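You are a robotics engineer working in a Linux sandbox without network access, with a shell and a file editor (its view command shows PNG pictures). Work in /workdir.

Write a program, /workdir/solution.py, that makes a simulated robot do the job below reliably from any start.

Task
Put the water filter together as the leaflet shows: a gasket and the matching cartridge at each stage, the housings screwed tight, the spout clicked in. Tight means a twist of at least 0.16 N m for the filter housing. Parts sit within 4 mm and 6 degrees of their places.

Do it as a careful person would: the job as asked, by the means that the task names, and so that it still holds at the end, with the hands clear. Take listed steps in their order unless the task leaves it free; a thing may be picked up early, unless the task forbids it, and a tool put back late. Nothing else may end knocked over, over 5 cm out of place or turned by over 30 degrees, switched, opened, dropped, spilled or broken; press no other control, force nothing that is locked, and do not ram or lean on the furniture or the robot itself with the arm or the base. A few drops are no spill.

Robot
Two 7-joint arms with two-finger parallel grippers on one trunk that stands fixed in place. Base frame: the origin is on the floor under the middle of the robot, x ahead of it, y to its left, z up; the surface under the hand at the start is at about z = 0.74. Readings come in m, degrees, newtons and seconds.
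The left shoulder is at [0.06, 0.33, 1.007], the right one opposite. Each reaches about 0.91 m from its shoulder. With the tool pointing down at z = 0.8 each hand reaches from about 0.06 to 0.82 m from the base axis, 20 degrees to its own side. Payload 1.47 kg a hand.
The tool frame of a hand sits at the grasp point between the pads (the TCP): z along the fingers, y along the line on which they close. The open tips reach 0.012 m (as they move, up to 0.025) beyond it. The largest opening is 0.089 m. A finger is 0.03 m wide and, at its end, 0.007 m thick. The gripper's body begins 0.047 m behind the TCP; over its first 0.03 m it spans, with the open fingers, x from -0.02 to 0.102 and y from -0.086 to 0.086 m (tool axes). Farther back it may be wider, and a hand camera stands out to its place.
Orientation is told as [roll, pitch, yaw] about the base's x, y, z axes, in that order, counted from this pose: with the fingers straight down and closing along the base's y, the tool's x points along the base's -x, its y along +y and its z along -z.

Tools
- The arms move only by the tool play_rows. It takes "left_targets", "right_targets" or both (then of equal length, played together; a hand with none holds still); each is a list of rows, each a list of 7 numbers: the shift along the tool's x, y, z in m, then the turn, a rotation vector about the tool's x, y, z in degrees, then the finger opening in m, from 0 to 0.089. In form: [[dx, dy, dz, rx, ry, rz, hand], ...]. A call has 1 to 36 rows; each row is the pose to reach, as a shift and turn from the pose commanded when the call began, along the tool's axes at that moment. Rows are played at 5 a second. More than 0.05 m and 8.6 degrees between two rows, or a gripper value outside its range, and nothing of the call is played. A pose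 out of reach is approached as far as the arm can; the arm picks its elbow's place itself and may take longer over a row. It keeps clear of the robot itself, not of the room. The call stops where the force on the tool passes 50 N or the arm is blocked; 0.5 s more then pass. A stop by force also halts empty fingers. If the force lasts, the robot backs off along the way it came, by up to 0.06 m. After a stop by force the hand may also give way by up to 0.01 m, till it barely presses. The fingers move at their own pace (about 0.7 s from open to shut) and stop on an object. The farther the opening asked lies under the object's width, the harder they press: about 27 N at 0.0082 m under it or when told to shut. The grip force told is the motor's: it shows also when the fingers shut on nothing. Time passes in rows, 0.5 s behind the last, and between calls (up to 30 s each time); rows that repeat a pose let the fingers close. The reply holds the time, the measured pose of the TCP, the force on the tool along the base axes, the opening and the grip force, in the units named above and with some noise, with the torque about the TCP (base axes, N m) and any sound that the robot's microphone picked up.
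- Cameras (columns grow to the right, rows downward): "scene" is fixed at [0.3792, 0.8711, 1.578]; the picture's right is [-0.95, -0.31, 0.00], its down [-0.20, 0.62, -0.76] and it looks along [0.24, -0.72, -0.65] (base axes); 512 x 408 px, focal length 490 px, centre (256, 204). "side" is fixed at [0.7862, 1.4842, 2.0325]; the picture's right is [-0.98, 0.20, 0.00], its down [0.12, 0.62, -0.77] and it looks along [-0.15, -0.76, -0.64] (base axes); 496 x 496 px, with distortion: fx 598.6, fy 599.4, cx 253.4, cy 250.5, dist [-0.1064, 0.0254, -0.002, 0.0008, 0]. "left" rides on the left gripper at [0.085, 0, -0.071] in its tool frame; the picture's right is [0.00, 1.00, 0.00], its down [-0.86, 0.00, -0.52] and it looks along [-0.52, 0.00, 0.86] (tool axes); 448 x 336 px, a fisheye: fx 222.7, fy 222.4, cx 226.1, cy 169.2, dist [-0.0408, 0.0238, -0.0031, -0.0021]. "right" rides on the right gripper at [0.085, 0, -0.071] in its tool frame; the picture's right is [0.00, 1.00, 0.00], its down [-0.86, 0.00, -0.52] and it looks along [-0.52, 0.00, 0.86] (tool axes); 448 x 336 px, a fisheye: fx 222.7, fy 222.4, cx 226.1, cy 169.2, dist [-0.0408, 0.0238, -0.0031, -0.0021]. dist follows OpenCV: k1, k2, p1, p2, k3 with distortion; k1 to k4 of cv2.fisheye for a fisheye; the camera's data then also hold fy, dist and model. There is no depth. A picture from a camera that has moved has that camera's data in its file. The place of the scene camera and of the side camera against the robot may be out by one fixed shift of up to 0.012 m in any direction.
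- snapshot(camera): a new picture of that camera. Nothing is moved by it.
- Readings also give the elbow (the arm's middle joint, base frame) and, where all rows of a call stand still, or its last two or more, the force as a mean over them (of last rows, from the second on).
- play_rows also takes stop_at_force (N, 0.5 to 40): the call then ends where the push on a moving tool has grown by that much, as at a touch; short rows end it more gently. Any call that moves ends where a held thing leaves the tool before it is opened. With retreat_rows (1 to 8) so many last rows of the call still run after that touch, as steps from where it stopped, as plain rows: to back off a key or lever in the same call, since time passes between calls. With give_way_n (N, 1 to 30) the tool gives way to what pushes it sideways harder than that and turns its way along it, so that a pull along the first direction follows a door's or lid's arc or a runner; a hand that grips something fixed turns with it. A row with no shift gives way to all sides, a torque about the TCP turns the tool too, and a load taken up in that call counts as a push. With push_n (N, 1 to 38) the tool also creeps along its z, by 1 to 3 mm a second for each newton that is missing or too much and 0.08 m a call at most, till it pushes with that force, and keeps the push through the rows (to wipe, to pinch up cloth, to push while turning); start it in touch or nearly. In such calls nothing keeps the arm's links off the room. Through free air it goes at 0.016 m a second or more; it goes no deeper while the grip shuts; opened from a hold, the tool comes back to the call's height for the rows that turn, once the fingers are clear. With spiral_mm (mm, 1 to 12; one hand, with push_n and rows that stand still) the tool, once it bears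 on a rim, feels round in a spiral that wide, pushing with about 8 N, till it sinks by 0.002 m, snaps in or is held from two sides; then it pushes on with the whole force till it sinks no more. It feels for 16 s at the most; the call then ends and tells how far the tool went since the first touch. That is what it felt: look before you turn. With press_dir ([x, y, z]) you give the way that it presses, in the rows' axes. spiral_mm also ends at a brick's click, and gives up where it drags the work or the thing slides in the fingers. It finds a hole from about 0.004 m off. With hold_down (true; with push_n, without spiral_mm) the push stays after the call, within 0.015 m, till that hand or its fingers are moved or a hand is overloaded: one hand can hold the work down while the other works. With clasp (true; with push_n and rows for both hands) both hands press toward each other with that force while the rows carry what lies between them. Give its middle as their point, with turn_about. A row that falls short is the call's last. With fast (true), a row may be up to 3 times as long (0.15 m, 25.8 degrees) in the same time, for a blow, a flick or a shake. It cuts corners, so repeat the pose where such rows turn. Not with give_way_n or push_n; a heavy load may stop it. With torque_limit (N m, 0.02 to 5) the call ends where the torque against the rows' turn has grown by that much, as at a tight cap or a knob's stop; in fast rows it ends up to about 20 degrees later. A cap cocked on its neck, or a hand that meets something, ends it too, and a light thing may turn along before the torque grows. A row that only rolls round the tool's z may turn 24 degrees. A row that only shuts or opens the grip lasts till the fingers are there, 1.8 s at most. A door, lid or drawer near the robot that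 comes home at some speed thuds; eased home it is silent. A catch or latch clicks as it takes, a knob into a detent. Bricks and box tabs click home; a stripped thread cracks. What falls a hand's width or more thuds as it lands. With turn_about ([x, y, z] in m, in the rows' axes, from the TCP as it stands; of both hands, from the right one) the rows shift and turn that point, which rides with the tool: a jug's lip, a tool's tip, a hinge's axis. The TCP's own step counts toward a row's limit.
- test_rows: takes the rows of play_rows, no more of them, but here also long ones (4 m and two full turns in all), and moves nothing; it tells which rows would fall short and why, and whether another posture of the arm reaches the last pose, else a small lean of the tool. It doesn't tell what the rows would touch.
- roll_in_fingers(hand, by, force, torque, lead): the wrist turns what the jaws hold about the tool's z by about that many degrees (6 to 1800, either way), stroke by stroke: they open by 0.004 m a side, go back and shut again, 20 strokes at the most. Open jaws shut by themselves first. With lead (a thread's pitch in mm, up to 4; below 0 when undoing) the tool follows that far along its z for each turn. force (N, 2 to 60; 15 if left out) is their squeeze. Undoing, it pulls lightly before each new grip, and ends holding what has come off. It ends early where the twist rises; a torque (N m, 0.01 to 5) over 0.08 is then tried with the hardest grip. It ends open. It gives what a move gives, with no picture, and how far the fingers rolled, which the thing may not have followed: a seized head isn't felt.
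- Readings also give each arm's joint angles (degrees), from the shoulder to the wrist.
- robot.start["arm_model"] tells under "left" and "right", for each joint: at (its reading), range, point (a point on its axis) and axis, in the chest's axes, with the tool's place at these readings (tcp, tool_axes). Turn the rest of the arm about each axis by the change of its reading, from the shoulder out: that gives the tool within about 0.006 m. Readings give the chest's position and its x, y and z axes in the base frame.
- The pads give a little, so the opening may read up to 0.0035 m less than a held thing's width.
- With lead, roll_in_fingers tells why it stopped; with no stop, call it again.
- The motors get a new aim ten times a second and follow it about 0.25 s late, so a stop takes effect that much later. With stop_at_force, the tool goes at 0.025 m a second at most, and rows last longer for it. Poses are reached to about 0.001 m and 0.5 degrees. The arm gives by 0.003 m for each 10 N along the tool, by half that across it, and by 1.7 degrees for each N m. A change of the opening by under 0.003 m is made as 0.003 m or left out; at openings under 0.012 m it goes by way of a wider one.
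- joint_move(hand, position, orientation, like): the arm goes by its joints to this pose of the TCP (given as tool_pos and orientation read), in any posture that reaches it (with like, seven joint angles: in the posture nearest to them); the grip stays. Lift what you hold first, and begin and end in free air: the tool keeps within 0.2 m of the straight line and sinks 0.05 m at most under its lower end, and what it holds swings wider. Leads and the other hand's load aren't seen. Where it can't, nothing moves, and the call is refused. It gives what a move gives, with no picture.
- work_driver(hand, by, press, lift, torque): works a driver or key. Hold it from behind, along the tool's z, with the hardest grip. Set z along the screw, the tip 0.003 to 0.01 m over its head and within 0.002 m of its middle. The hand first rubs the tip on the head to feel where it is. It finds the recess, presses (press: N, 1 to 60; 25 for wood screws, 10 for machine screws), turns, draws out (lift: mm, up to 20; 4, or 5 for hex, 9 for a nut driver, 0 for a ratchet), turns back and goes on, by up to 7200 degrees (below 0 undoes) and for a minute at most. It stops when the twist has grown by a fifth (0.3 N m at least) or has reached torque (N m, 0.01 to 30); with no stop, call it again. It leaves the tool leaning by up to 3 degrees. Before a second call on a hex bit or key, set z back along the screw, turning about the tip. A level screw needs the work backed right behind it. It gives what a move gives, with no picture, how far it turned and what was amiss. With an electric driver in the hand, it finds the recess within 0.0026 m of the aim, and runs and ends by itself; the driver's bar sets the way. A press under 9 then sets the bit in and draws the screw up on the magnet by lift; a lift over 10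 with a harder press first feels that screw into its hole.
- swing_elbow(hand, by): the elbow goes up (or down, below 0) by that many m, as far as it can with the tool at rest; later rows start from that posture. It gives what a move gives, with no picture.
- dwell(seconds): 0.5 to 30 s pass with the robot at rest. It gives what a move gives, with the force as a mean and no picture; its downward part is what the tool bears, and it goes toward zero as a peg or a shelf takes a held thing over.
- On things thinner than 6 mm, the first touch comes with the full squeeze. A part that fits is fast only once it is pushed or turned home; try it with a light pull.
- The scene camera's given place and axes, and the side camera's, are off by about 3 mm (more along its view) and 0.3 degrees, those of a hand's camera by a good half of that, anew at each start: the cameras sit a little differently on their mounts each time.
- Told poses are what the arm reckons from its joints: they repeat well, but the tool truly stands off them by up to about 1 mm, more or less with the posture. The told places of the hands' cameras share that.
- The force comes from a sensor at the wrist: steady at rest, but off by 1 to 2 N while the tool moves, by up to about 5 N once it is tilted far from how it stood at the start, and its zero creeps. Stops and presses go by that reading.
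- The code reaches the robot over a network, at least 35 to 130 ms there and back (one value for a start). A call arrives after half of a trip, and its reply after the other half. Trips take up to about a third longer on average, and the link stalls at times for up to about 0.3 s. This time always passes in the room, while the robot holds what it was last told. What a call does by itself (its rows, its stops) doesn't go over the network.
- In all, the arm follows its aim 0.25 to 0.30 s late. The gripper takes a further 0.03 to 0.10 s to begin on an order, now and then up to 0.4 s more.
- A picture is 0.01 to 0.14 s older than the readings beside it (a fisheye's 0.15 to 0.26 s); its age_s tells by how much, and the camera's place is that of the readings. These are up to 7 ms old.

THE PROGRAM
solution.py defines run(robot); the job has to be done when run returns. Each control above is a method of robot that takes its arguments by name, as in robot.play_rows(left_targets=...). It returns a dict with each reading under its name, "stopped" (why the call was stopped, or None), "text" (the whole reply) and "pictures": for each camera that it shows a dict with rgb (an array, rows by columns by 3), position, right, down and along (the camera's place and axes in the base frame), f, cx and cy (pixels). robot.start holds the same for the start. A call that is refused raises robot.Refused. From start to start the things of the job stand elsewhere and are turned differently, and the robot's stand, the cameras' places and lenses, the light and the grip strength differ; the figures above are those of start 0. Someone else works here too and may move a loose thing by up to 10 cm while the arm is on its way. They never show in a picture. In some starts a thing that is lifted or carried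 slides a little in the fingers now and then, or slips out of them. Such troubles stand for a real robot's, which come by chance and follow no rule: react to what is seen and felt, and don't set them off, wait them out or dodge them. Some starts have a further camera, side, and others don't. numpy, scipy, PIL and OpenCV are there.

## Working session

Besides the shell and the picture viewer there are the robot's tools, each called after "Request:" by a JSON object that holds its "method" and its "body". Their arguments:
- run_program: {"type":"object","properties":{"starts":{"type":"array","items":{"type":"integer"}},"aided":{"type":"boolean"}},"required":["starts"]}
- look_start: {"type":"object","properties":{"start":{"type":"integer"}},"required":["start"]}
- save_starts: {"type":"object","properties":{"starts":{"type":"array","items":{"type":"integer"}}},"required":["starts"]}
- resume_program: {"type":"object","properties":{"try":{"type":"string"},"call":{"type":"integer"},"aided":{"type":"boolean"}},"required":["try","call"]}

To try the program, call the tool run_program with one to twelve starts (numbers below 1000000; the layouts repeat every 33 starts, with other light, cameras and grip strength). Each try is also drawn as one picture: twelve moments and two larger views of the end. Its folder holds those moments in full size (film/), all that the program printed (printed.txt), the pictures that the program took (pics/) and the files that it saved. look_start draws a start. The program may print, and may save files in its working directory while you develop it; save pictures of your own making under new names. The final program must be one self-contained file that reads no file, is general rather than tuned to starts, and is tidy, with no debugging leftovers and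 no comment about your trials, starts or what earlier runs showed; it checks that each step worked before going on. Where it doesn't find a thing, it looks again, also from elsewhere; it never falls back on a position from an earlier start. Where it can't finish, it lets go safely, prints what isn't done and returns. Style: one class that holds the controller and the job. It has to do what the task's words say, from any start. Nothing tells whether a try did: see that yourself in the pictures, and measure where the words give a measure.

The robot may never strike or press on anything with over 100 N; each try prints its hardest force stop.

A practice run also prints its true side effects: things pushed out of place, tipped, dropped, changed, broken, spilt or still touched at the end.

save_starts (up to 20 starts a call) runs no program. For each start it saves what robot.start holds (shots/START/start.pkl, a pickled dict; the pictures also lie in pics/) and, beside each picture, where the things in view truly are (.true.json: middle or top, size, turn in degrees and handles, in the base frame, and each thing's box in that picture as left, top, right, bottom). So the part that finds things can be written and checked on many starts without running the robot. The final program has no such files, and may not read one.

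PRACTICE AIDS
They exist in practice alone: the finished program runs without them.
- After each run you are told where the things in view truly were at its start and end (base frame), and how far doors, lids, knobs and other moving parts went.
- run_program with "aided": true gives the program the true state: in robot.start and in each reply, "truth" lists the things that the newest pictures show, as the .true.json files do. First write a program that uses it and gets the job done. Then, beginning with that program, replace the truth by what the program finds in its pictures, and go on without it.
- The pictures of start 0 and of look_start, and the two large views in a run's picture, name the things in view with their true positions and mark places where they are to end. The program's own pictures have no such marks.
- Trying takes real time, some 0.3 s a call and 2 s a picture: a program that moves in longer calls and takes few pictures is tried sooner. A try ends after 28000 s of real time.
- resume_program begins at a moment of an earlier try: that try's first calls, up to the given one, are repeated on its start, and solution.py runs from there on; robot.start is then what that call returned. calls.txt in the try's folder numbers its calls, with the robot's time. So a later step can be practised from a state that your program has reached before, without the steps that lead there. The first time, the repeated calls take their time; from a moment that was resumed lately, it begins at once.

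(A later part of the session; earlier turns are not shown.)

Request:
{"method": "run_program", "body": {"starts": [323,324,325,326,327,328,329,330,331,332,333,334]}}

```text
start 323: the program ran to its end; ended at 1055 s after 582 calls; force stops 0; side effects: none; picture: runs/050_start323/film.png
truly, at the start (base frame, m): rubber gasket middle [0.667, 0.404, 0.755], turned -87.0 degrees; sediment cartridge middle [0.767, 0.366, 0.791], turned 146.0 degrees; rubber gasket middle [0.672, 0.316, 0.755], turned -87.0 degrees; carbon cartridge middle [0.761, 0.233, 0.791], turned -87.0 degrees; rubber gasket middle [0.677, 0.228, 0.755], turned -87.0 degrees; mineral cartridge middle [0.747, 0.43, 0.791], turned 56.0 degrees; filter housing middle [0.754, -0.299, 0.804], turned -90.0 degrees; filter housing middle [0.754, -0.387, 0.804], turned -90.0 degrees; filter housing middle [0.716, -0.464, 0.773], turned 178.0 degrees; gooseneck spout middle [0.644, -0.343, 0.837], turned -90.0 degrees; filter base middle [0.645, -0.012, 0.772], turned -90.0 degrees
truly, at the end (base frame, m): rubber gasket middle [0.648, 0.109, 0.775], turned -137.0 degrees; sediment cartridge middle [0.648, 0.108, 0.835], turned 126.0 degrees; rubber gasket middle [0.645, 0.02, 0.775], turned -122.0 degrees; carbon cartridge middle [0.645, 0.02, 0.835], turned -122.0 degrees; rubber gasket middle [0.642, -0.067, 0.775], turned -107.0 degrees; mineral cartridge middle [0.643, -0.068, 0.835], turned 21.0 degrees; filter housing middle [0.648, 0.108, 0.838], turned -85.0 degrees; filter housing middle [0.645, 0.02, 0.838], turned -25.0 degrees; filter housing middle [0.642, -0.068, 0.838], turned -145.0 degrees; gooseneck spout middle [0.611, -0.143, 0.867], turned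 -92.0 degrees
Trouble: the spout doesn't click in.
The water filter is put together.

start 324: the program ran to its end; ended at 985 s after 550 calls; force stops 0; side effects: none; picture: runs/050_start324/film.png
truly, at the start (base frame, m): rubber gasket middle [0.667, 0.424, 0.755], turned -94.0 degrees; sediment cartridge middle [0.737, 0.312, 0.791], turned 148.0 degrees; rubber gasket middle [0.661, 0.336, 0.755], turned -94.0 degrees; carbon cartridge middle [0.753, 0.224, 0.791], turned 12.0 degrees; rubber gasket middle [0.655, 0.248, 0.755], turned -94.0 degrees; mineral cartridge middle [0.726, 0.375, 0.791], turned -110.0 degrees; filter housing middle [0.735, -0.253, 0.804], turned -90.0 degrees; filter housing middle [0.721, -0.344, 0.773], turned 155.0 degrees; filter housing middle [0.735, -0.429, 0.804], turned -90.0 degrees; gooseneck spout middle [0.625, -0.297, 0.837], turned -90.0 degrees; filter base middle [0.645, -0.012, 0.772], turned -90.0 degrees; parts tray middle [0.703, 0.333, 0.746], turned -94.0 degrees
truly, at the end (base frame, m): rubber gasket middle [0.646, 0.106, 0.775], turned -91.0 degrees; sediment cartridge middle [0.646, 0.106, 0.835], turned 134.0 degrees; rubber gasket middle [0.644, 0.018, 0.775], turned -91.0 degrees; carbon cartridge middle [0.644, 0.018, 0.835], turned -16.0 degrees; rubber gasket middle [0.642, -0.07, 0.775], turned -106.0 degrees; mineral cartridge middle [0.643, -0.07, 0.835], turned -67.0 degrees; filter housing middle [0.646, 0.106, 0.838], turned -70.0 degrees; filter housing middle [0.643, -0.07, 0.838], turned -142.0 degrees; filter housing middle [0.644, 0.018, 0.838], turned -43.0 degrees; gooseneck spout middle [0.613, -0.146, 0.867], turned -90.0 degrees
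Trouble: the left arm was stopped: stopped in row 3 (left hand): the held thing left the tool; the commanded pose is now the measured one.
Trouble: the sediment slipped out of the fingers.
The water filter is put together.

start 325: the program ran to its end; ended at 1017 s after 624 calls; force stops 0; side effects: none; picture: runs/050_start325/film.png
truly, at the start (base frame, m): rubber gasket middle [0.67, 0.42, 0.755], turned -93.0 degrees; sediment cartridge middle [0.73, 0.345, 0.791], turned -156.0 degrees; rubber gasket middle [0.665, 0.332, 0.755], turned -93.0 degrees; carbon cartridge middle [0.726, 0.264, 0.791], turned 142.0 degrees; rubber gasket middle [0.661, 0.244, 0.755], turned -93.0 degrees; mineral cartridge middle [0.754, 0.415, 0.791], turned -93.0 degrees; filter housing middle [0.722, -0.262, 0.773], turned -176.0 degrees; filter housing middle [0.748, -0.355, 0.804], turned -80.0 degrees; filter housing middle [0.74, -0.447, 0.773], turned 174.0 degrees; gooseneck spout middle [0.632, -0.331, 0.837], turned -80.0 degrees
truly, at the end (base frame, m): 
Trouble: the housing is not where it was.
Trouble: the housing doesn't go over its cartridge.
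Trouble: the housing doesn't go over its cartridge.
Trouble: the housing doesn't go over its cartridge.
Trouble: the housing doesn't go over its cartridge.
Trouble: the housing doesn't go over its cartridge.
Trouble: the housing doesn't go over its cartridge.
Trouble: the housing doesn't go over its cartridge.
Trouble: the housing doesn't go over its cartridge.
Trouble: the housing doesn't go over its cartridge.
Not done: put on the right housing, tighten the right housing, click the spout in.

start 326: the program ran to its end; ended at 871 s after 474 calls; force stops 0; side effects: none; picture: runs/050_start326/film.png
truly, at the start (base frame, m): rubber gasket middle [0.678, 0.402, 0.755], turned -94.0 degrees; sediment cartridge middle [0.755, 0.309, 0.791], turned -94.0 degrees; rubber gasket middle [0.671, 0.315, 0.755], turned -94.0 degrees; carbon cartridge middle [0.768, 0.242, 0.791], turned 26.0 degrees; rubber gasket middle [0.665, 0.227, 0.755], turned -94.0 degrees; mineral cartridge middle [0.751, 0.363, 0.791], turned -161.0 degrees; filter housing middle [0.736, -0.275, 0.804], turned -87.0 degrees; filter housing middle [0.74, -0.363, 0.804], turned -87.0 degrees; filter housing middle [0.725, -0.441, 0.773], turned 15.0 degrees; gooseneck spout middle [0.628, -0.325, 0.837], turned -87.0 degrees; filter base middle [0.645, -0.012, 0.772], turned -90.0 degrees; parts tray middle [0.71, -0.365, 0.759], turned -87.0 degrees
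truly, at the end (base frame, m): rubber gasket middle [0.647, 0.107, 0.775], turned -122.0 degrees; sediment cartridge middle [0.647, 0.107, 0.835], turned -122.0 degrees; rubber gasket middle [0.644, 0.019, 0.775], turned -92.0 degrees; carbon cartridge middle [0.644, 0.019, 0.835], turned 29.0 degrees; rubber gasket middle [0.642, -0.069, 0.775], turned -107.0 degrees; mineral cartridge middle [0.642, -0.069, 0.835], turned -167.0 degrees; filter housing middle [0.647, 0.107, 0.838], turned -85.0 degrees; filter housing middle [0.645, 0.019, 0.838], turned -41.0 degrees; filter housing middle [0.642, -0.069, 0.838], turned 112.0 degrees; gooseneck spout middle [0.611, -0.145, 0.867], turned -90.0 degrees
The water filter is put together.

start 327: the program ran to its end; ended at 1114 s after 646 calls; force stops 0; side effects: none; picture: runs/050_start327/film.png
truly, at the start (base frame, m): rubber gasket middle [0.667, 0.439, 0.755], turned -92.0 degrees; sediment cartridge middle [0.749, 0.349, 0.791], turned -92.0 degrees; rubber gasket middle [0.665, 0.351, 0.755], turned -92.0 degrees; carbon cartridge middle [0.746, 0.261, 0.791], turned -92.0 degrees; rubber gasket middle [0.662, 0.263, 0.755], turned -92.0 degrees; mineral cartridge middle [0.772, 0.457, 0.791], turned 129.0 degrees; filter housing middle [0.717, -0.29, 0.773], turned -60.0 degrees; filter housing middle [0.744, -0.378, 0.804], turned -80.0 degrees; filter housing middle [0.712, -0.47, 0.773], turned -13.0 degrees; gooseneck spout middle [0.628, -0.354, 0.837], turned -80.0 degrees; filter base middle [0.645, -0.012, 0.772], turned -90.0 degrees; parts tray middle [0.715, -0.383, 0.759], turned -80.0 degrees
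truly, at the end (base frame, m): rubber gasket middle [0.646, 0.107, 0.775], turned -136.0 degrees; sediment cartridge middle [0.646, 0.107, 0.835], turned -121.0 degrees; rubber gasket middle [0.644, 0.019, 0.775], turned -92.0 degrees; carbon cartridge middle [0.645, 0.019, 0.835], turned -120.0 degrees; rubber gasket middle [0.644, -0.068, 0.775], turned -107.0 degrees; mineral cartridge middle [0.644, -0.07, 0.835], turned 91.0 degrees; filter housing middle [0.645, 0.019, 0.838], turned -121.0 degrees; filter housing middle [0.647, 0.107, 0.838], turned -35.0 degrees; filter housing middle [0.644, -0.069, 0.838], turned -143.0 degrees; gooseneck spout middle [0.615, -0.145, 0.867], turned -91.0 degrees
truly, parts that move: tall freezer door turns from 0 (shut) to 112 (open) degrees: 0 at the start, 0 to 0 on the way, 0 at the end
Trouble: the mineral slipped out of the fingers.
Trouble: the housing slipped out of the fingers.
The water filter is put together.

start 328: the program ran to its end; ended at 969 s after 526 calls; force stops 0; side effects: none; picture: runs/050_start328/film.png
truly, at the start (base frame, m): rubber gasket middle [0.667, 0.313, 0.755], turned -95.0 degrees; sediment cartridge middle [0.753, 0.23, 0.791], turned 170.0 degrees; rubber gasket middle [0.66, 0.226, 0.755], turned -95.0 degrees; carbon cartridge middle [0.714, 0.141, 0.791], turned 99.0 degrees; rubber gasket middle [0.653, 0.138, 0.755], turned -95.0 degrees; mineral cartridge middle [0.751, 0.307, 0.791], turned -95.0 degrees; filter housing middle [0.742, -0.344, 0.804], turned -88.0 degrees; filter housing middle [0.744, -0.432, 0.804], turned -88.0 degrees; filter housing middle [0.693, -0.514, 0.773], turned -32.0 degrees; gooseneck spout middle [0.633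, -0.391, 0.837], turned -88.0 degrees
truly, at the end (base frame, m): rubber gasket middle [0.644, 0.005, 0.775], turned -90.0 degrees; sediment cartridge middle [0.645, 0.006, 0.835], turned 149.0 degrees; rubber gasket middle [0.644, -0.083, 0.775], turned -106.0 degrees; carbon cartridge middle [0.644, -0.083, 0.835], turned 135.0 degrees; rubber gasket middle [0.642, -0.171, 0.775], turned -106.0 degrees; mineral cartridge middle [0.643, -0.171, 0.835], turned -151.0 degrees; filter housing middle [0.645, 0.005, 0.838], turned -40.0 degrees; filter housing middle [0.644, -0.082, 0.838], turned -83.0 degrees; filter housing middle [0.643, -0.17, 0.838], turned -173.0 degrees; gooseneck spout middle [0.614, -0.247, 0.867], turned -90.0 degrees
Trouble: the carbon slipped out of the fingers.
The water filter is put together.

start 329: the program ran to its end; ended at 837 s after 462 calls; force stops 0; side effects: none; picture: runs/050_start329/film.png
truly, at the start (base frame, m): rubber gasket middle [0.68, 0.355, 0.755], turned -97.0 degrees; sediment cartridge middle [0.753, 0.258, 0.791], turned -97.0 degrees; rubber gasket middle [0.67, 0.267, 0.755], turned -97.0 degrees; carbon cartridge middle [0.743, 0.17, 0.791], turned -97.0 degrees; rubber gasket middle [0.66, 0.18, 0.755], turned -97.0 degrees; mineral cartridge middle [0.763, 0.345, 0.791], turned -97.0 degrees; filter housing middle [0.746, -0.312, 0.804], turned -86.0 degrees; filter housing middle [0.695, -0.417, 0.773], turned 61.0 degrees; filter housing middle [0.757, -0.488, 0.804], turned -86.0 degrees; gooseneck spout middle [0.638, -0.363, 0.837], turned -86.0 degrees; filter base middle [0.645, -0.062, 0.772], turned -90.0 degrees
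truly, at the end (base frame, m): rubber gasket middle [0.645, 0.055, 0.775], turned -92.0 degrees; sediment cartridge middle [0.646, 0.056, 0.835], turned -122.0 degrees; rubber gasket middle [0.642, -0.032, 0.775], turned -92.0 degrees; carbon cartridge middle [0.643, -0.032, 0.835], turned -107.0 degrees; rubber gasket middle [0.639, -0.12, 0.775], turned -107.0 degrees; mineral cartridge middle [0.64, -0.121, 0.835], turned -152.0 degrees; filter housing middle [0.645, 0.055, 0.838], turned -116.0 degrees; filter housing middle [0.64, -0.121, 0.838], turned -144.0 degrees; filter housing middle [0.642, -0.033, 0.838], turned -40.0 degrees; gooseneck spout middle [0.609, -0.196, 0.867], turned -91.0 degrees
The water filter is put together.

start 330: the program ran to its end; ended at 844 s after 435 calls; force stops 0; side effects: none; picture: runs/050_start330/film.png
truly, at the start (base frame, m): rubber gasket middle [0.667, 0.41, 0.755], turned -85.0 degrees; sediment cartridge middle [0.774, 0.302, 0.791], turned 160.0 degrees; rubber gasket middle [0.675, 0.323, 0.755], turned -85.0 degrees; carbon cartridge middle [0.767, 0.243, 0.791], turned -85.0 degrees; rubber gasket middle [0.683, 0.235, 0.755], turned -85.0 degrees; mineral cartridge middle [0.756, 0.438, 0.791], turned -18.0 degrees; filter housing middle [0.746, -0.276, 0.804], turned -84.0 degrees; filter housing middle [0.754, -0.364, 0.804], turned -84.0 degrees; filter housing middle [0.689, -0.474, 0.804], turned -34.0 degrees; gooseneck spout middle [0.64, -0.331, 0.837], turned -84.0 degrees; filter base middle [0.645, -0.012, 0.772], turned -90.0 degrees; parts tray middle [0.717, 0.327, 0.746], turned -85.0 degrees
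truly, at the end (base frame, m): rubber gasket middle [0.646, 0.106, 0.775], turned -91.0 degrees; sediment cartridge middle [0.646, 0.107, 0.835], turned 139.0 degrees; rubber gasket middle [0.645, 0.018, 0.775], turned -91.0 degrees; carbon cartridge middle [0.645, 0.019, 0.835], turned -105.0 degrees; rubber gasket middle [0.643, -0.069, 0.775], turned -106.0 degrees; mineral cartridge middle [0.644, -0.069, 0.835], turned -60.0 degrees; filter housing middle [0.646, 0.107, 0.838], turned -83.0 degrees; filter housing middle [0.645, 0.019, 0.838], turned -68.0 degrees; filter housing middle [0.644, -0.069, 0.838], turned 12.0 degrees; gooseneck spout middle [0.615, -0.145, 0.867], turned -90.0 degrees
truly, parts that move: tall freezer door turns from 0 (shut) to 112 (open) degrees: 0 at the start, 0 to 0 on the way, 0 at the end
The water filter is put together.

start 331: the program ran to its end; ended at 1023 s after 570 calls; force stops 0; side effects: none; picture: runs/050_start331/film.png
truly, at the start (base frame, m): rubber gasket middle [0.66, 0.45, 0.755], turned -88.0 degrees; sediment cartridge middle [0.759, 0.333, 0.791], turned -121.0 degrees; rubber gasket middle [0.663, 0.362, 0.755], turned -88.0 degrees; carbon cartridge middle [0.731, 0.268, 0.791], turned 43.0 degrees; rubber gasket middle [0.666, 0.274, 0.755], turned -88.0 degrees; mineral cartridge middle [0.75, 0.397, 0.791], turned 179.0 degrees; filter housing middle [0.714, -0.245, 0.773], turned 3.0 degrees; filter housing middle [0.743, -0.346, 0.804], turned -83.0 degrees; filter housing middle [0.767, -0.431, 0.804], turned -106.0 degrees; gooseneck spout middle [0.628, -0.316, 0.837], turned -83.0 degrees; filter base middle [0.645, -0.012, 0.772], turned -90.0 degrees
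truly, at the end (base frame, m): rubber gasket middle [0.644, 0.105, 0.775], turned -121.0 degrees; sediment cartridge middle [0.645, 0.105, 0.835], turned -136.0 degrees; rubber gasket middle [0.643, 0.017, 0.775], turned -91.0 degrees; carbon cartridge middle [0.644, 0.017, 0.835], turned 29.0 degrees; rubber gasket middle [0.642, -0.07, 0.775], turned -106.0 degrees; mineral cartridge middle [0.643, -0.071, 0.835], turned 134.0 degrees; filter housing middle [0.642, -0.071, 0.838], turned 127.0 degrees; filter housing middle [0.644, 0.105, 0.838], turned -10.0 degrees; filter housing middle [0.643, 0.017, 0.838], turned 18.0 degrees; gooseneck spout middle [0.613, -0.147, 0.867], turned -90.0 degrees
Trouble: the mineral slipped out of the fingers.
The water filter is put together.

start 332: the program ran to its end; ended at 1049 s after 582 calls; force stops 0; side effects: none; picture: runs/050_start332/film.png
truly, at the start (base frame, m): rubber gasket middle [0.664, 0.493, 0.755], turned -90.0 degrees; sediment cartridge middle [0.73, 0.384, 0.791], turned 170.0 degrees; rubber gasket middle [0.665, 0.405, 0.755], turned -90.0 degrees; carbon cartridge middle [0.756, 0.309, 0.791], turned 96.0 degrees; rubber gasket middle [0.665, 0.317, 0.755], turned -90.0 degrees; mineral cartridge middle [0.748, 0.493, 0.791], turned -90.0 degrees; filter housing middle [0.735, -0.14, 0.804], turned -100.0 degrees; filter housing middle [0.758, -0.235, 0.773], turned -96.0 degrees; filter housing middle [0.74, -0.331, 0.804], turned -86.0 degrees; gooseneck spout middle [0.621, -0.206, 0.837], turned -86.0 degrees; parts tray middle [0.707, 0.405, 0.746], turned -90.0 degrees; filter base middle [0.645, 0.088, 0.772], turned -90.0 degrees
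truly, at the end (base frame, m): rubber gasket middle [0.649, 0.207, 0.775], turned -138.0 degrees; sediment cartridge middle [0.649, 0.206, 0.835], turned 151.0 degrees; rubber gasket middle [0.644, 0.118, 0.775], turned -93.0 degrees; carbon cartridge middle [0.644, 0.118, 0.835], turned 78.0 degrees; rubber gasket middle [0.639, 0.03, 0.775], turned -93.0 degrees; mineral cartridge middle [0.639, 0.03, 0.835], turned -138.0 degrees; filter housing middle [0.649, 0.206, 0.838], turned -40.0 degrees; filter housing middle [0.639, 0.031, 0.838], turned -147.0 degrees; filter housing middle [0.644, 0.118, 0.838], turned -55.0 degrees; gooseneck spout middle [0.606, -0.045, 0.867], turned -91.0 degrees; parts tray middle [0.707, 0.405, 0.746], turned -90.0 degrees
Trouble: the spout slipped out of the fingers.
The water filter is put together.

start 333: the program ran to its end; ended at 1125 s after 660 calls; force stops 0; side effects: none; picture: runs/050_start333/film.png
truly, at the start (base frame, m): rubber gasket middle [0.645, 0.51, 0.755], turned -86.0 degrees; sediment cartridge middle [0.736, 0.429, 0.791], turned -86.0 degrees; rubber gasket middle [0.652, 0.423, 0.755], turned -86.0 degrees; carbon cartridge middle [0.718, 0.367, 0.791], turned -11.0 degrees; rubber gasket middle [0.658, 0.335, 0.755], turned -86.0 degrees; mineral cartridge middle [0.731, 0.538, 0.791], turned -92.0 degrees; filter housing middle [0.763, -0.199, 0.804], turned -96.0 degrees; filter housing middle [0.753, -0.286, 0.804], turned -96.0 degrees; filter housing middle [0.675, -0.325, 0.773], turned -100.0 degrees; gooseneck spout middle [0.648, -0.231, 0.837], turned -96.0 degrees; parts tray middle [0.694, 0.426, 0.746], turned -86.0 degrees; filter base middle [0.645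, 0.088, 0.772], turned -90.0 degrees; parts tray middle [0.723, -0.283, 0.759], turned -96.0 degrees
truly, at the end (base frame, m): rubber gasket middle [0.645, 0.204, 0.775], turned -137.0 degrees; sediment cartridge middle [0.645, 0.205, 0.835], turned -115.0 degrees; rubber gasket middle [0.643, 0.118, 0.775], turned -136.0 degrees; carbon cartridge middle [0.643, 0.118, 0.835], turned -33.0 degrees; rubber gasket middle [0.641, 0.03, 0.775], turned -121.0 degrees; mineral cartridge middle [0.642, 0.029, 0.835], turned -76.0 degrees; filter housing middle [0.645, 0.205, 0.838], turned -3.0 degrees; filter housing middle [0.643, 0.117, 0.838], turned -54.0 degrees; filter housing middle [0.641, 0.029, 0.838], turned -170.0 degrees; gooseneck spout middle [0.612, -0.046, 0.867], turned -91.0 degrees; parts tray middle [0.694, 0.426, 0.746], turned -86.0 degrees
Trouble: the mineral slipped out of the fingers.
Trouble: the sediment slipped out of the fingers.
The water filter is put together.

start 334: the program ran to its end; ended at 968 s after 502 calls; force stops 0; side effects: none; picture: runs/050_start334/film.png
truly, at the start (base frame, m): rubber gasket middle [0.661, 0.524, 0.755], turned -90.0 degrees; sediment cartridge middle [0.744, 0.436, 0.791], turned -90.0 degrees; rubber gasket middle [0.66, 0.436, 0.755], turned -90.0 degrees; carbon cartridge middle [0.744, 0.348, 0.791], turned -90.0 degrees; rubber gasket middle [0.66, 0.348, 0.755], turned -90.0 degrees; mineral cartridge middle [0.731, 0.508, 0.791], turned -5.0 degrees; filter housing middle [0.753, -0.19, 0.804], turned -94.0 degrees; filter housing middle [0.747, -0.278, 0.804], turned -94.0 degrees; filter housing middle [0.711, -0.371, 0.773], turned 172.0 degrees;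 gooseneck spout middle [0.64, -0.225, 0.837], turned -94.0 degrees; filter base middle [0.645, 0.088, 0.772], turned -90.0 degrees; parts tray middle [0.717, -0.275, 0.759], turned -94.0 degrees
truly, at the end (base frame, m): rubber gasket middle [0.646, 0.208, 0.775], turned -136.0 degrees; sediment cartridge middle [0.646, 0.208, 0.835], turned -121.0 degrees; rubber gasket middle [0.644, 0.12, 0.775], turned -136.0 degrees; carbon cartridge middle [0.644, 0.119, 0.835], turned -105.0 degrees; rubber gasket middle [0.642, 0.032, 0.775], turned -91.0 degrees; mineral cartridge middle [0.642, 0.031, 0.835], turned -51.0 degrees; filter housing middle [0.646, 0.208, 0.838], turned -40.0 degrees; filter housing middle [0.644, 0.12, 0.838], turned -54.0 degrees; filter housing middle [0.642, 0.032, 0.838], turned -152.0 degrees; gooseneck spout middle [0.613, -0.045, 0.867], turned -90.0 degrees; parts tray middle [0.703, 0.436, 0.746], turned -90.0 degrees
truly, parts that move: tall freezer door turns from 0 (shut) to 112 (open) degrees: 0 at the start, 0 to 0 on the way, 0 at the end
The water filter is put together.
```

View /workdir/runs/050_start325/film.png

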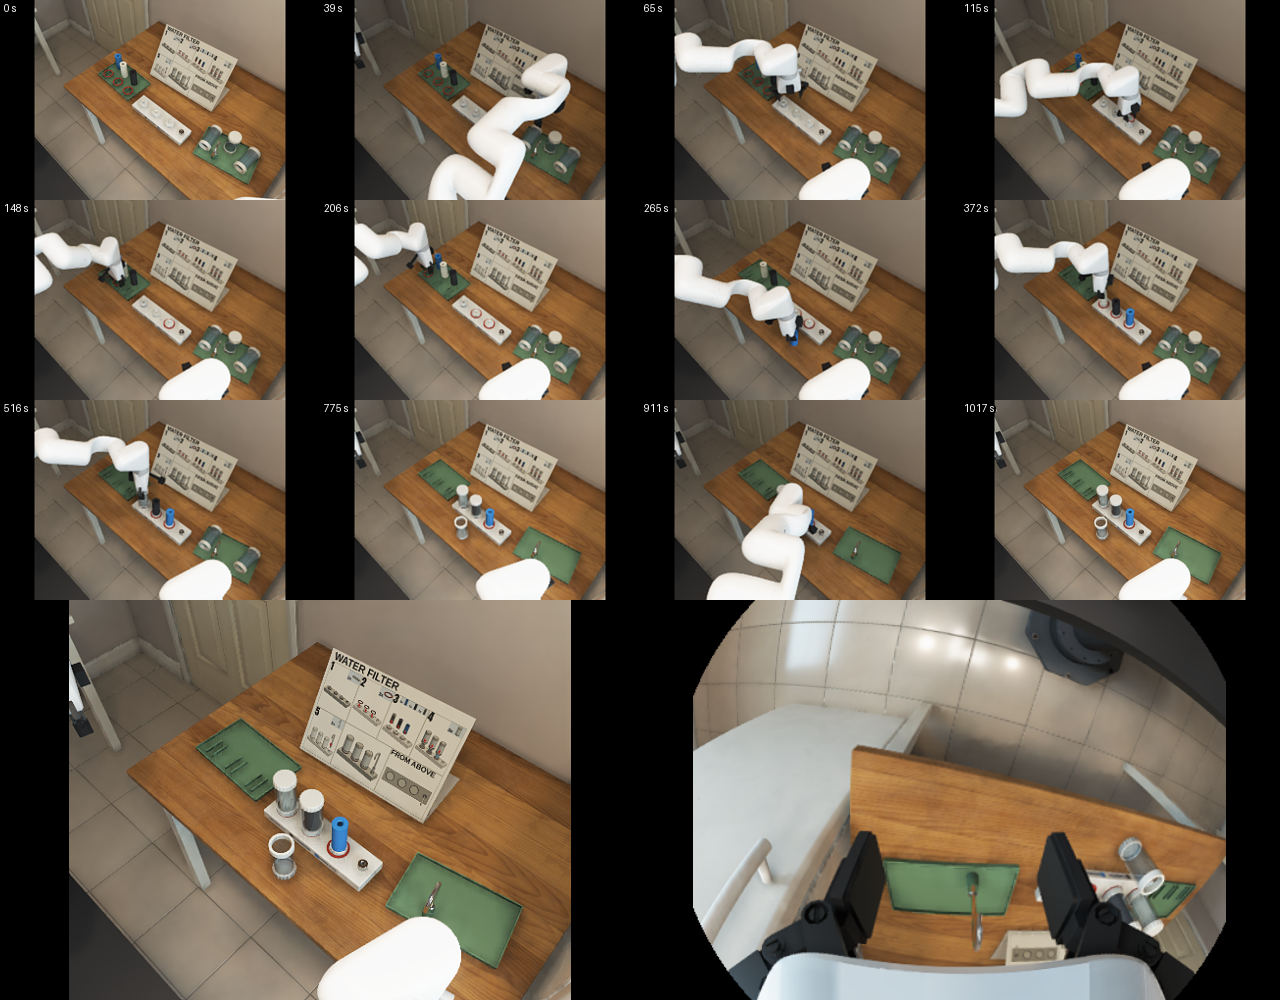

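```bash
cd /workdir && ls runs/050_start325 && cat runs/050_start325/printed.txt && wc -l runs/050_start325/calls.txt && ls runs/050_start325/pics | wc -l && ls runs/050_start325/film
```

```text
calls.txt
film
film.png
pics
printed.txt
solution.py
Trouble: the housing is not where it was.
Trouble: the housing doesn't go over its cartridge.
Trouble: the housing doesn't go over its cartridge.
Trouble: the housing doesn't go over its cartridge.
Trouble: the housing doesn't go over its cartridge.
Trouble: the housing doesn't go over its cartridge.
Trouble: the housing doesn't go over its cartridge.
Trouble: the housing doesn't go over its cartridge.
Trouble: the housing doesn't go over its cartridge.
Trouble: the housing doesn't go over its cartridge.
Not done: put on the right housing, tighten the right housing, click the spout in.
624 runs/050_start325/calls.txt
210
00_0s.png
01_39s.png
02_65s.png
03_115s.png
04_148s.png
05_206s.png
06_265s.png
07_372s.png
08_516s.png
09_775s.png
10_911s.png
11_1017s.png
```

```bash
cd /workdir && sed -n 330,470p runs/050_start325/calls.txt | cut -c1-150; ls runs/050_start325/pics | grep png | tr '\n' ' '
```

```text
330 535.8 s play_rows
331 537.0 s play_rows
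332 537.3 s test_rows
333 544.3 s play_rows
334 545.3 s play_rows
335 545.4 s snapshot
336 545.5 s test_rows
337 549.6 s play_rows
338 549.7 s snapshot
339 549.8 s test_rows
340 552.4 s play_rows
341 554.9 s play_rows
342 557.3 s play_rows
343 558.9 s play_rows
344 560.7 s play_rows
345 564.1 s play_rows
346 565.1 s play_rows
347 569.1 s joint_move
348 569.2 s test_rows
349 572.2 s play_rows
350 572.2 s snapshot
351 572.3 s test_rows
352 573.5 s play_rows
353 573.6 s snapshot
354 573.7 s test_rows
355 575.1 s play_rows
356 577.5 s play_rows
357 579.5 s play_rows
358 580.7 s play_rows
359 580.8 s test_rows
360 582.0 s play_rows
361 586.0 s play_rows
362 587.6 s play_rows
363 587.6 s snapshot
364 587.8 s test_rows
365 589.4 s play_rows
366 589.4 s test_rows
367 592.0 s play_rows
368 593.0 s play_rows
369 593.1 s snapshot
370 594.4 s play_rows
371 595.6 s play_rows
372 596.8 s play_rows
373 598.0 s play_rows
374 602.8 s play_rows
375 606.3 s play_rows
376 607.9 s play_rows
377 609.9 s play_rows
378 609.9 s snapshot
379 610.1 s test_rows
380 613.4 s play_rows
381 613.5 s test_rows
382 617.1 s play_rows
383 617.1 s snapshot
384 618.6 s play_rows
385 619.8 s play_rows
386 621.0 s play_rows
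387 622.2 s play_rows
388 624.5 s play_rows
389 626.5 s play_rows
390 696.0 s roll_in_fingers
391 698.0 s play_rows
392 698.4 s test_rows
393 701.7 s play_rows
394 701.8 s test_rows
395 704.5 s play_rows
396 704.6 s snapshot
397 704.7 s test_rows
398 705.9 s play_rows
399 706.0 s snapshot
400 708.2 s play_rows
401 708.3 s test_rows
402 714.1 s play_rows
403 714.2 s snapshot
404 714.3 s test_rows
405 716.7 s play_rows
406 716.7 s snapshot
407 716.8 s snapshot
408 717.1 s test_rows
409 719.2 s play_rows
410 719.3 s snapshot
411 719.4 s test_rows
412 721.4 s play_rows
413 721.4 s snapshot
414 721.5 s test_rows
415 723.5 s play_rows
416 723.6 s snapshot
417 726.0 s test_rows
418 727.8 s play_rows
419 727.8 s snapshot
420 728.0 s test_rows
421 729.2 s play_rows
422 729.2 s snapshot
423 729.4 s test_rows
424 730.7 s play_rows
425 731.9 s play_rows
426 733.1 s play_rows
427 734.3 s play_rows
428 736.5 s play_rows
429 738.3 s play_rows
430 739.5 s play_rows
431 740.2 s test_rows
432 748.4 s play_rows
433 750.1 s play_rows
434 751.1 s play_rows
435 751.2 s snapshot
436 751.3 s test_rows
437 755.5 s play_rows
438 755.5 s snapshot
439 755.6 s test_rows
440 758.2 s play_rows
441 760.6 s play_rows
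442 763.0 s play_rows
443 764.6 s play_rows
444 766.6 s play_rows
445 770.6 s play_rows
446 771.6 s play_rows
447 774.9 s joint_move
448 775.0 s test_rows
449 778.0 s play_rows
450 778.1 s snapshot
451 778.2 s test_rows
452 779.4 s play_rows
453 779.4 s snapshot
454 779.5 s test_rows
455 780.9 s play_rows
456 782.1 s play_rows
457 783.3 s play_rows
458 784.5 s play_rows
459 786.9 s play_rows
460 788.9 s play_rows
461 790.0 s play_rows
462 790.2 s test_rows
463 791.5 s play_rows
464 795.6 s play_rows
465 797.2 s play_rows
466 797.3 s snapshot
467 797.5 s test_rows
468 798.9 s play_rows
469 799.0 s test_rows
470 801.6 s play_rows
000_left.png 000_right.png 000_scene.png 000_side.png 009_right.png 014_right.png 017_right.png 019_right.png 021_right.png 024_right.png 027_right.png 030_right.png 034_right.png 043_left.png 048_left.png 051_left.png 053_left.png 055_left.png 058_left.png 061_left.png 064_left.png 068_left.png 072_left.png 077_left.png 080_left.png 091_left.png 097_left.png 106_left.png 110_left.png 113_left.png 127_left.png 135_left.png 144_left.png 147_left.png 148_left.png 158_left.png 163_left.png 166_left.png 180_left.png 187_left.png 196_left.png 199_left.png 203_left.png 217_left.png 223_left.png 232_left.png 235_left.png 238_left.png 253_left.png 259_left.png 266_left.png 269_left.png 272_left.png 286_left.png 292_left.png 302_left.png 307_right.png 310_right.png 324_right.png 330_right.png 340_right.png 346_left.png 360_right.png 363_right.png 376_right.png 379_left.png 391_right.png 395_right.png 405_right.png 411_right.png 421_right.png 426_left.png 440_right.png 443_right.png 447_right.png 450_right.png 451_right.png 454_right.png 457_right.png 460_right.png 463_right.png 466_right.png 480_right.png 483_left.png 496_right.png 499_right.png 512_right.png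 518_right.png 530_right.png 534_right.png 546_right.png 550_right.png 563_right.png 569_right.png 582_right.png 588_right.png 601_right.png 605_right.png 617_right.png 621_right.png 634_right.png 640_right.png 651_right.png 657_right.png 668_right.png 
```

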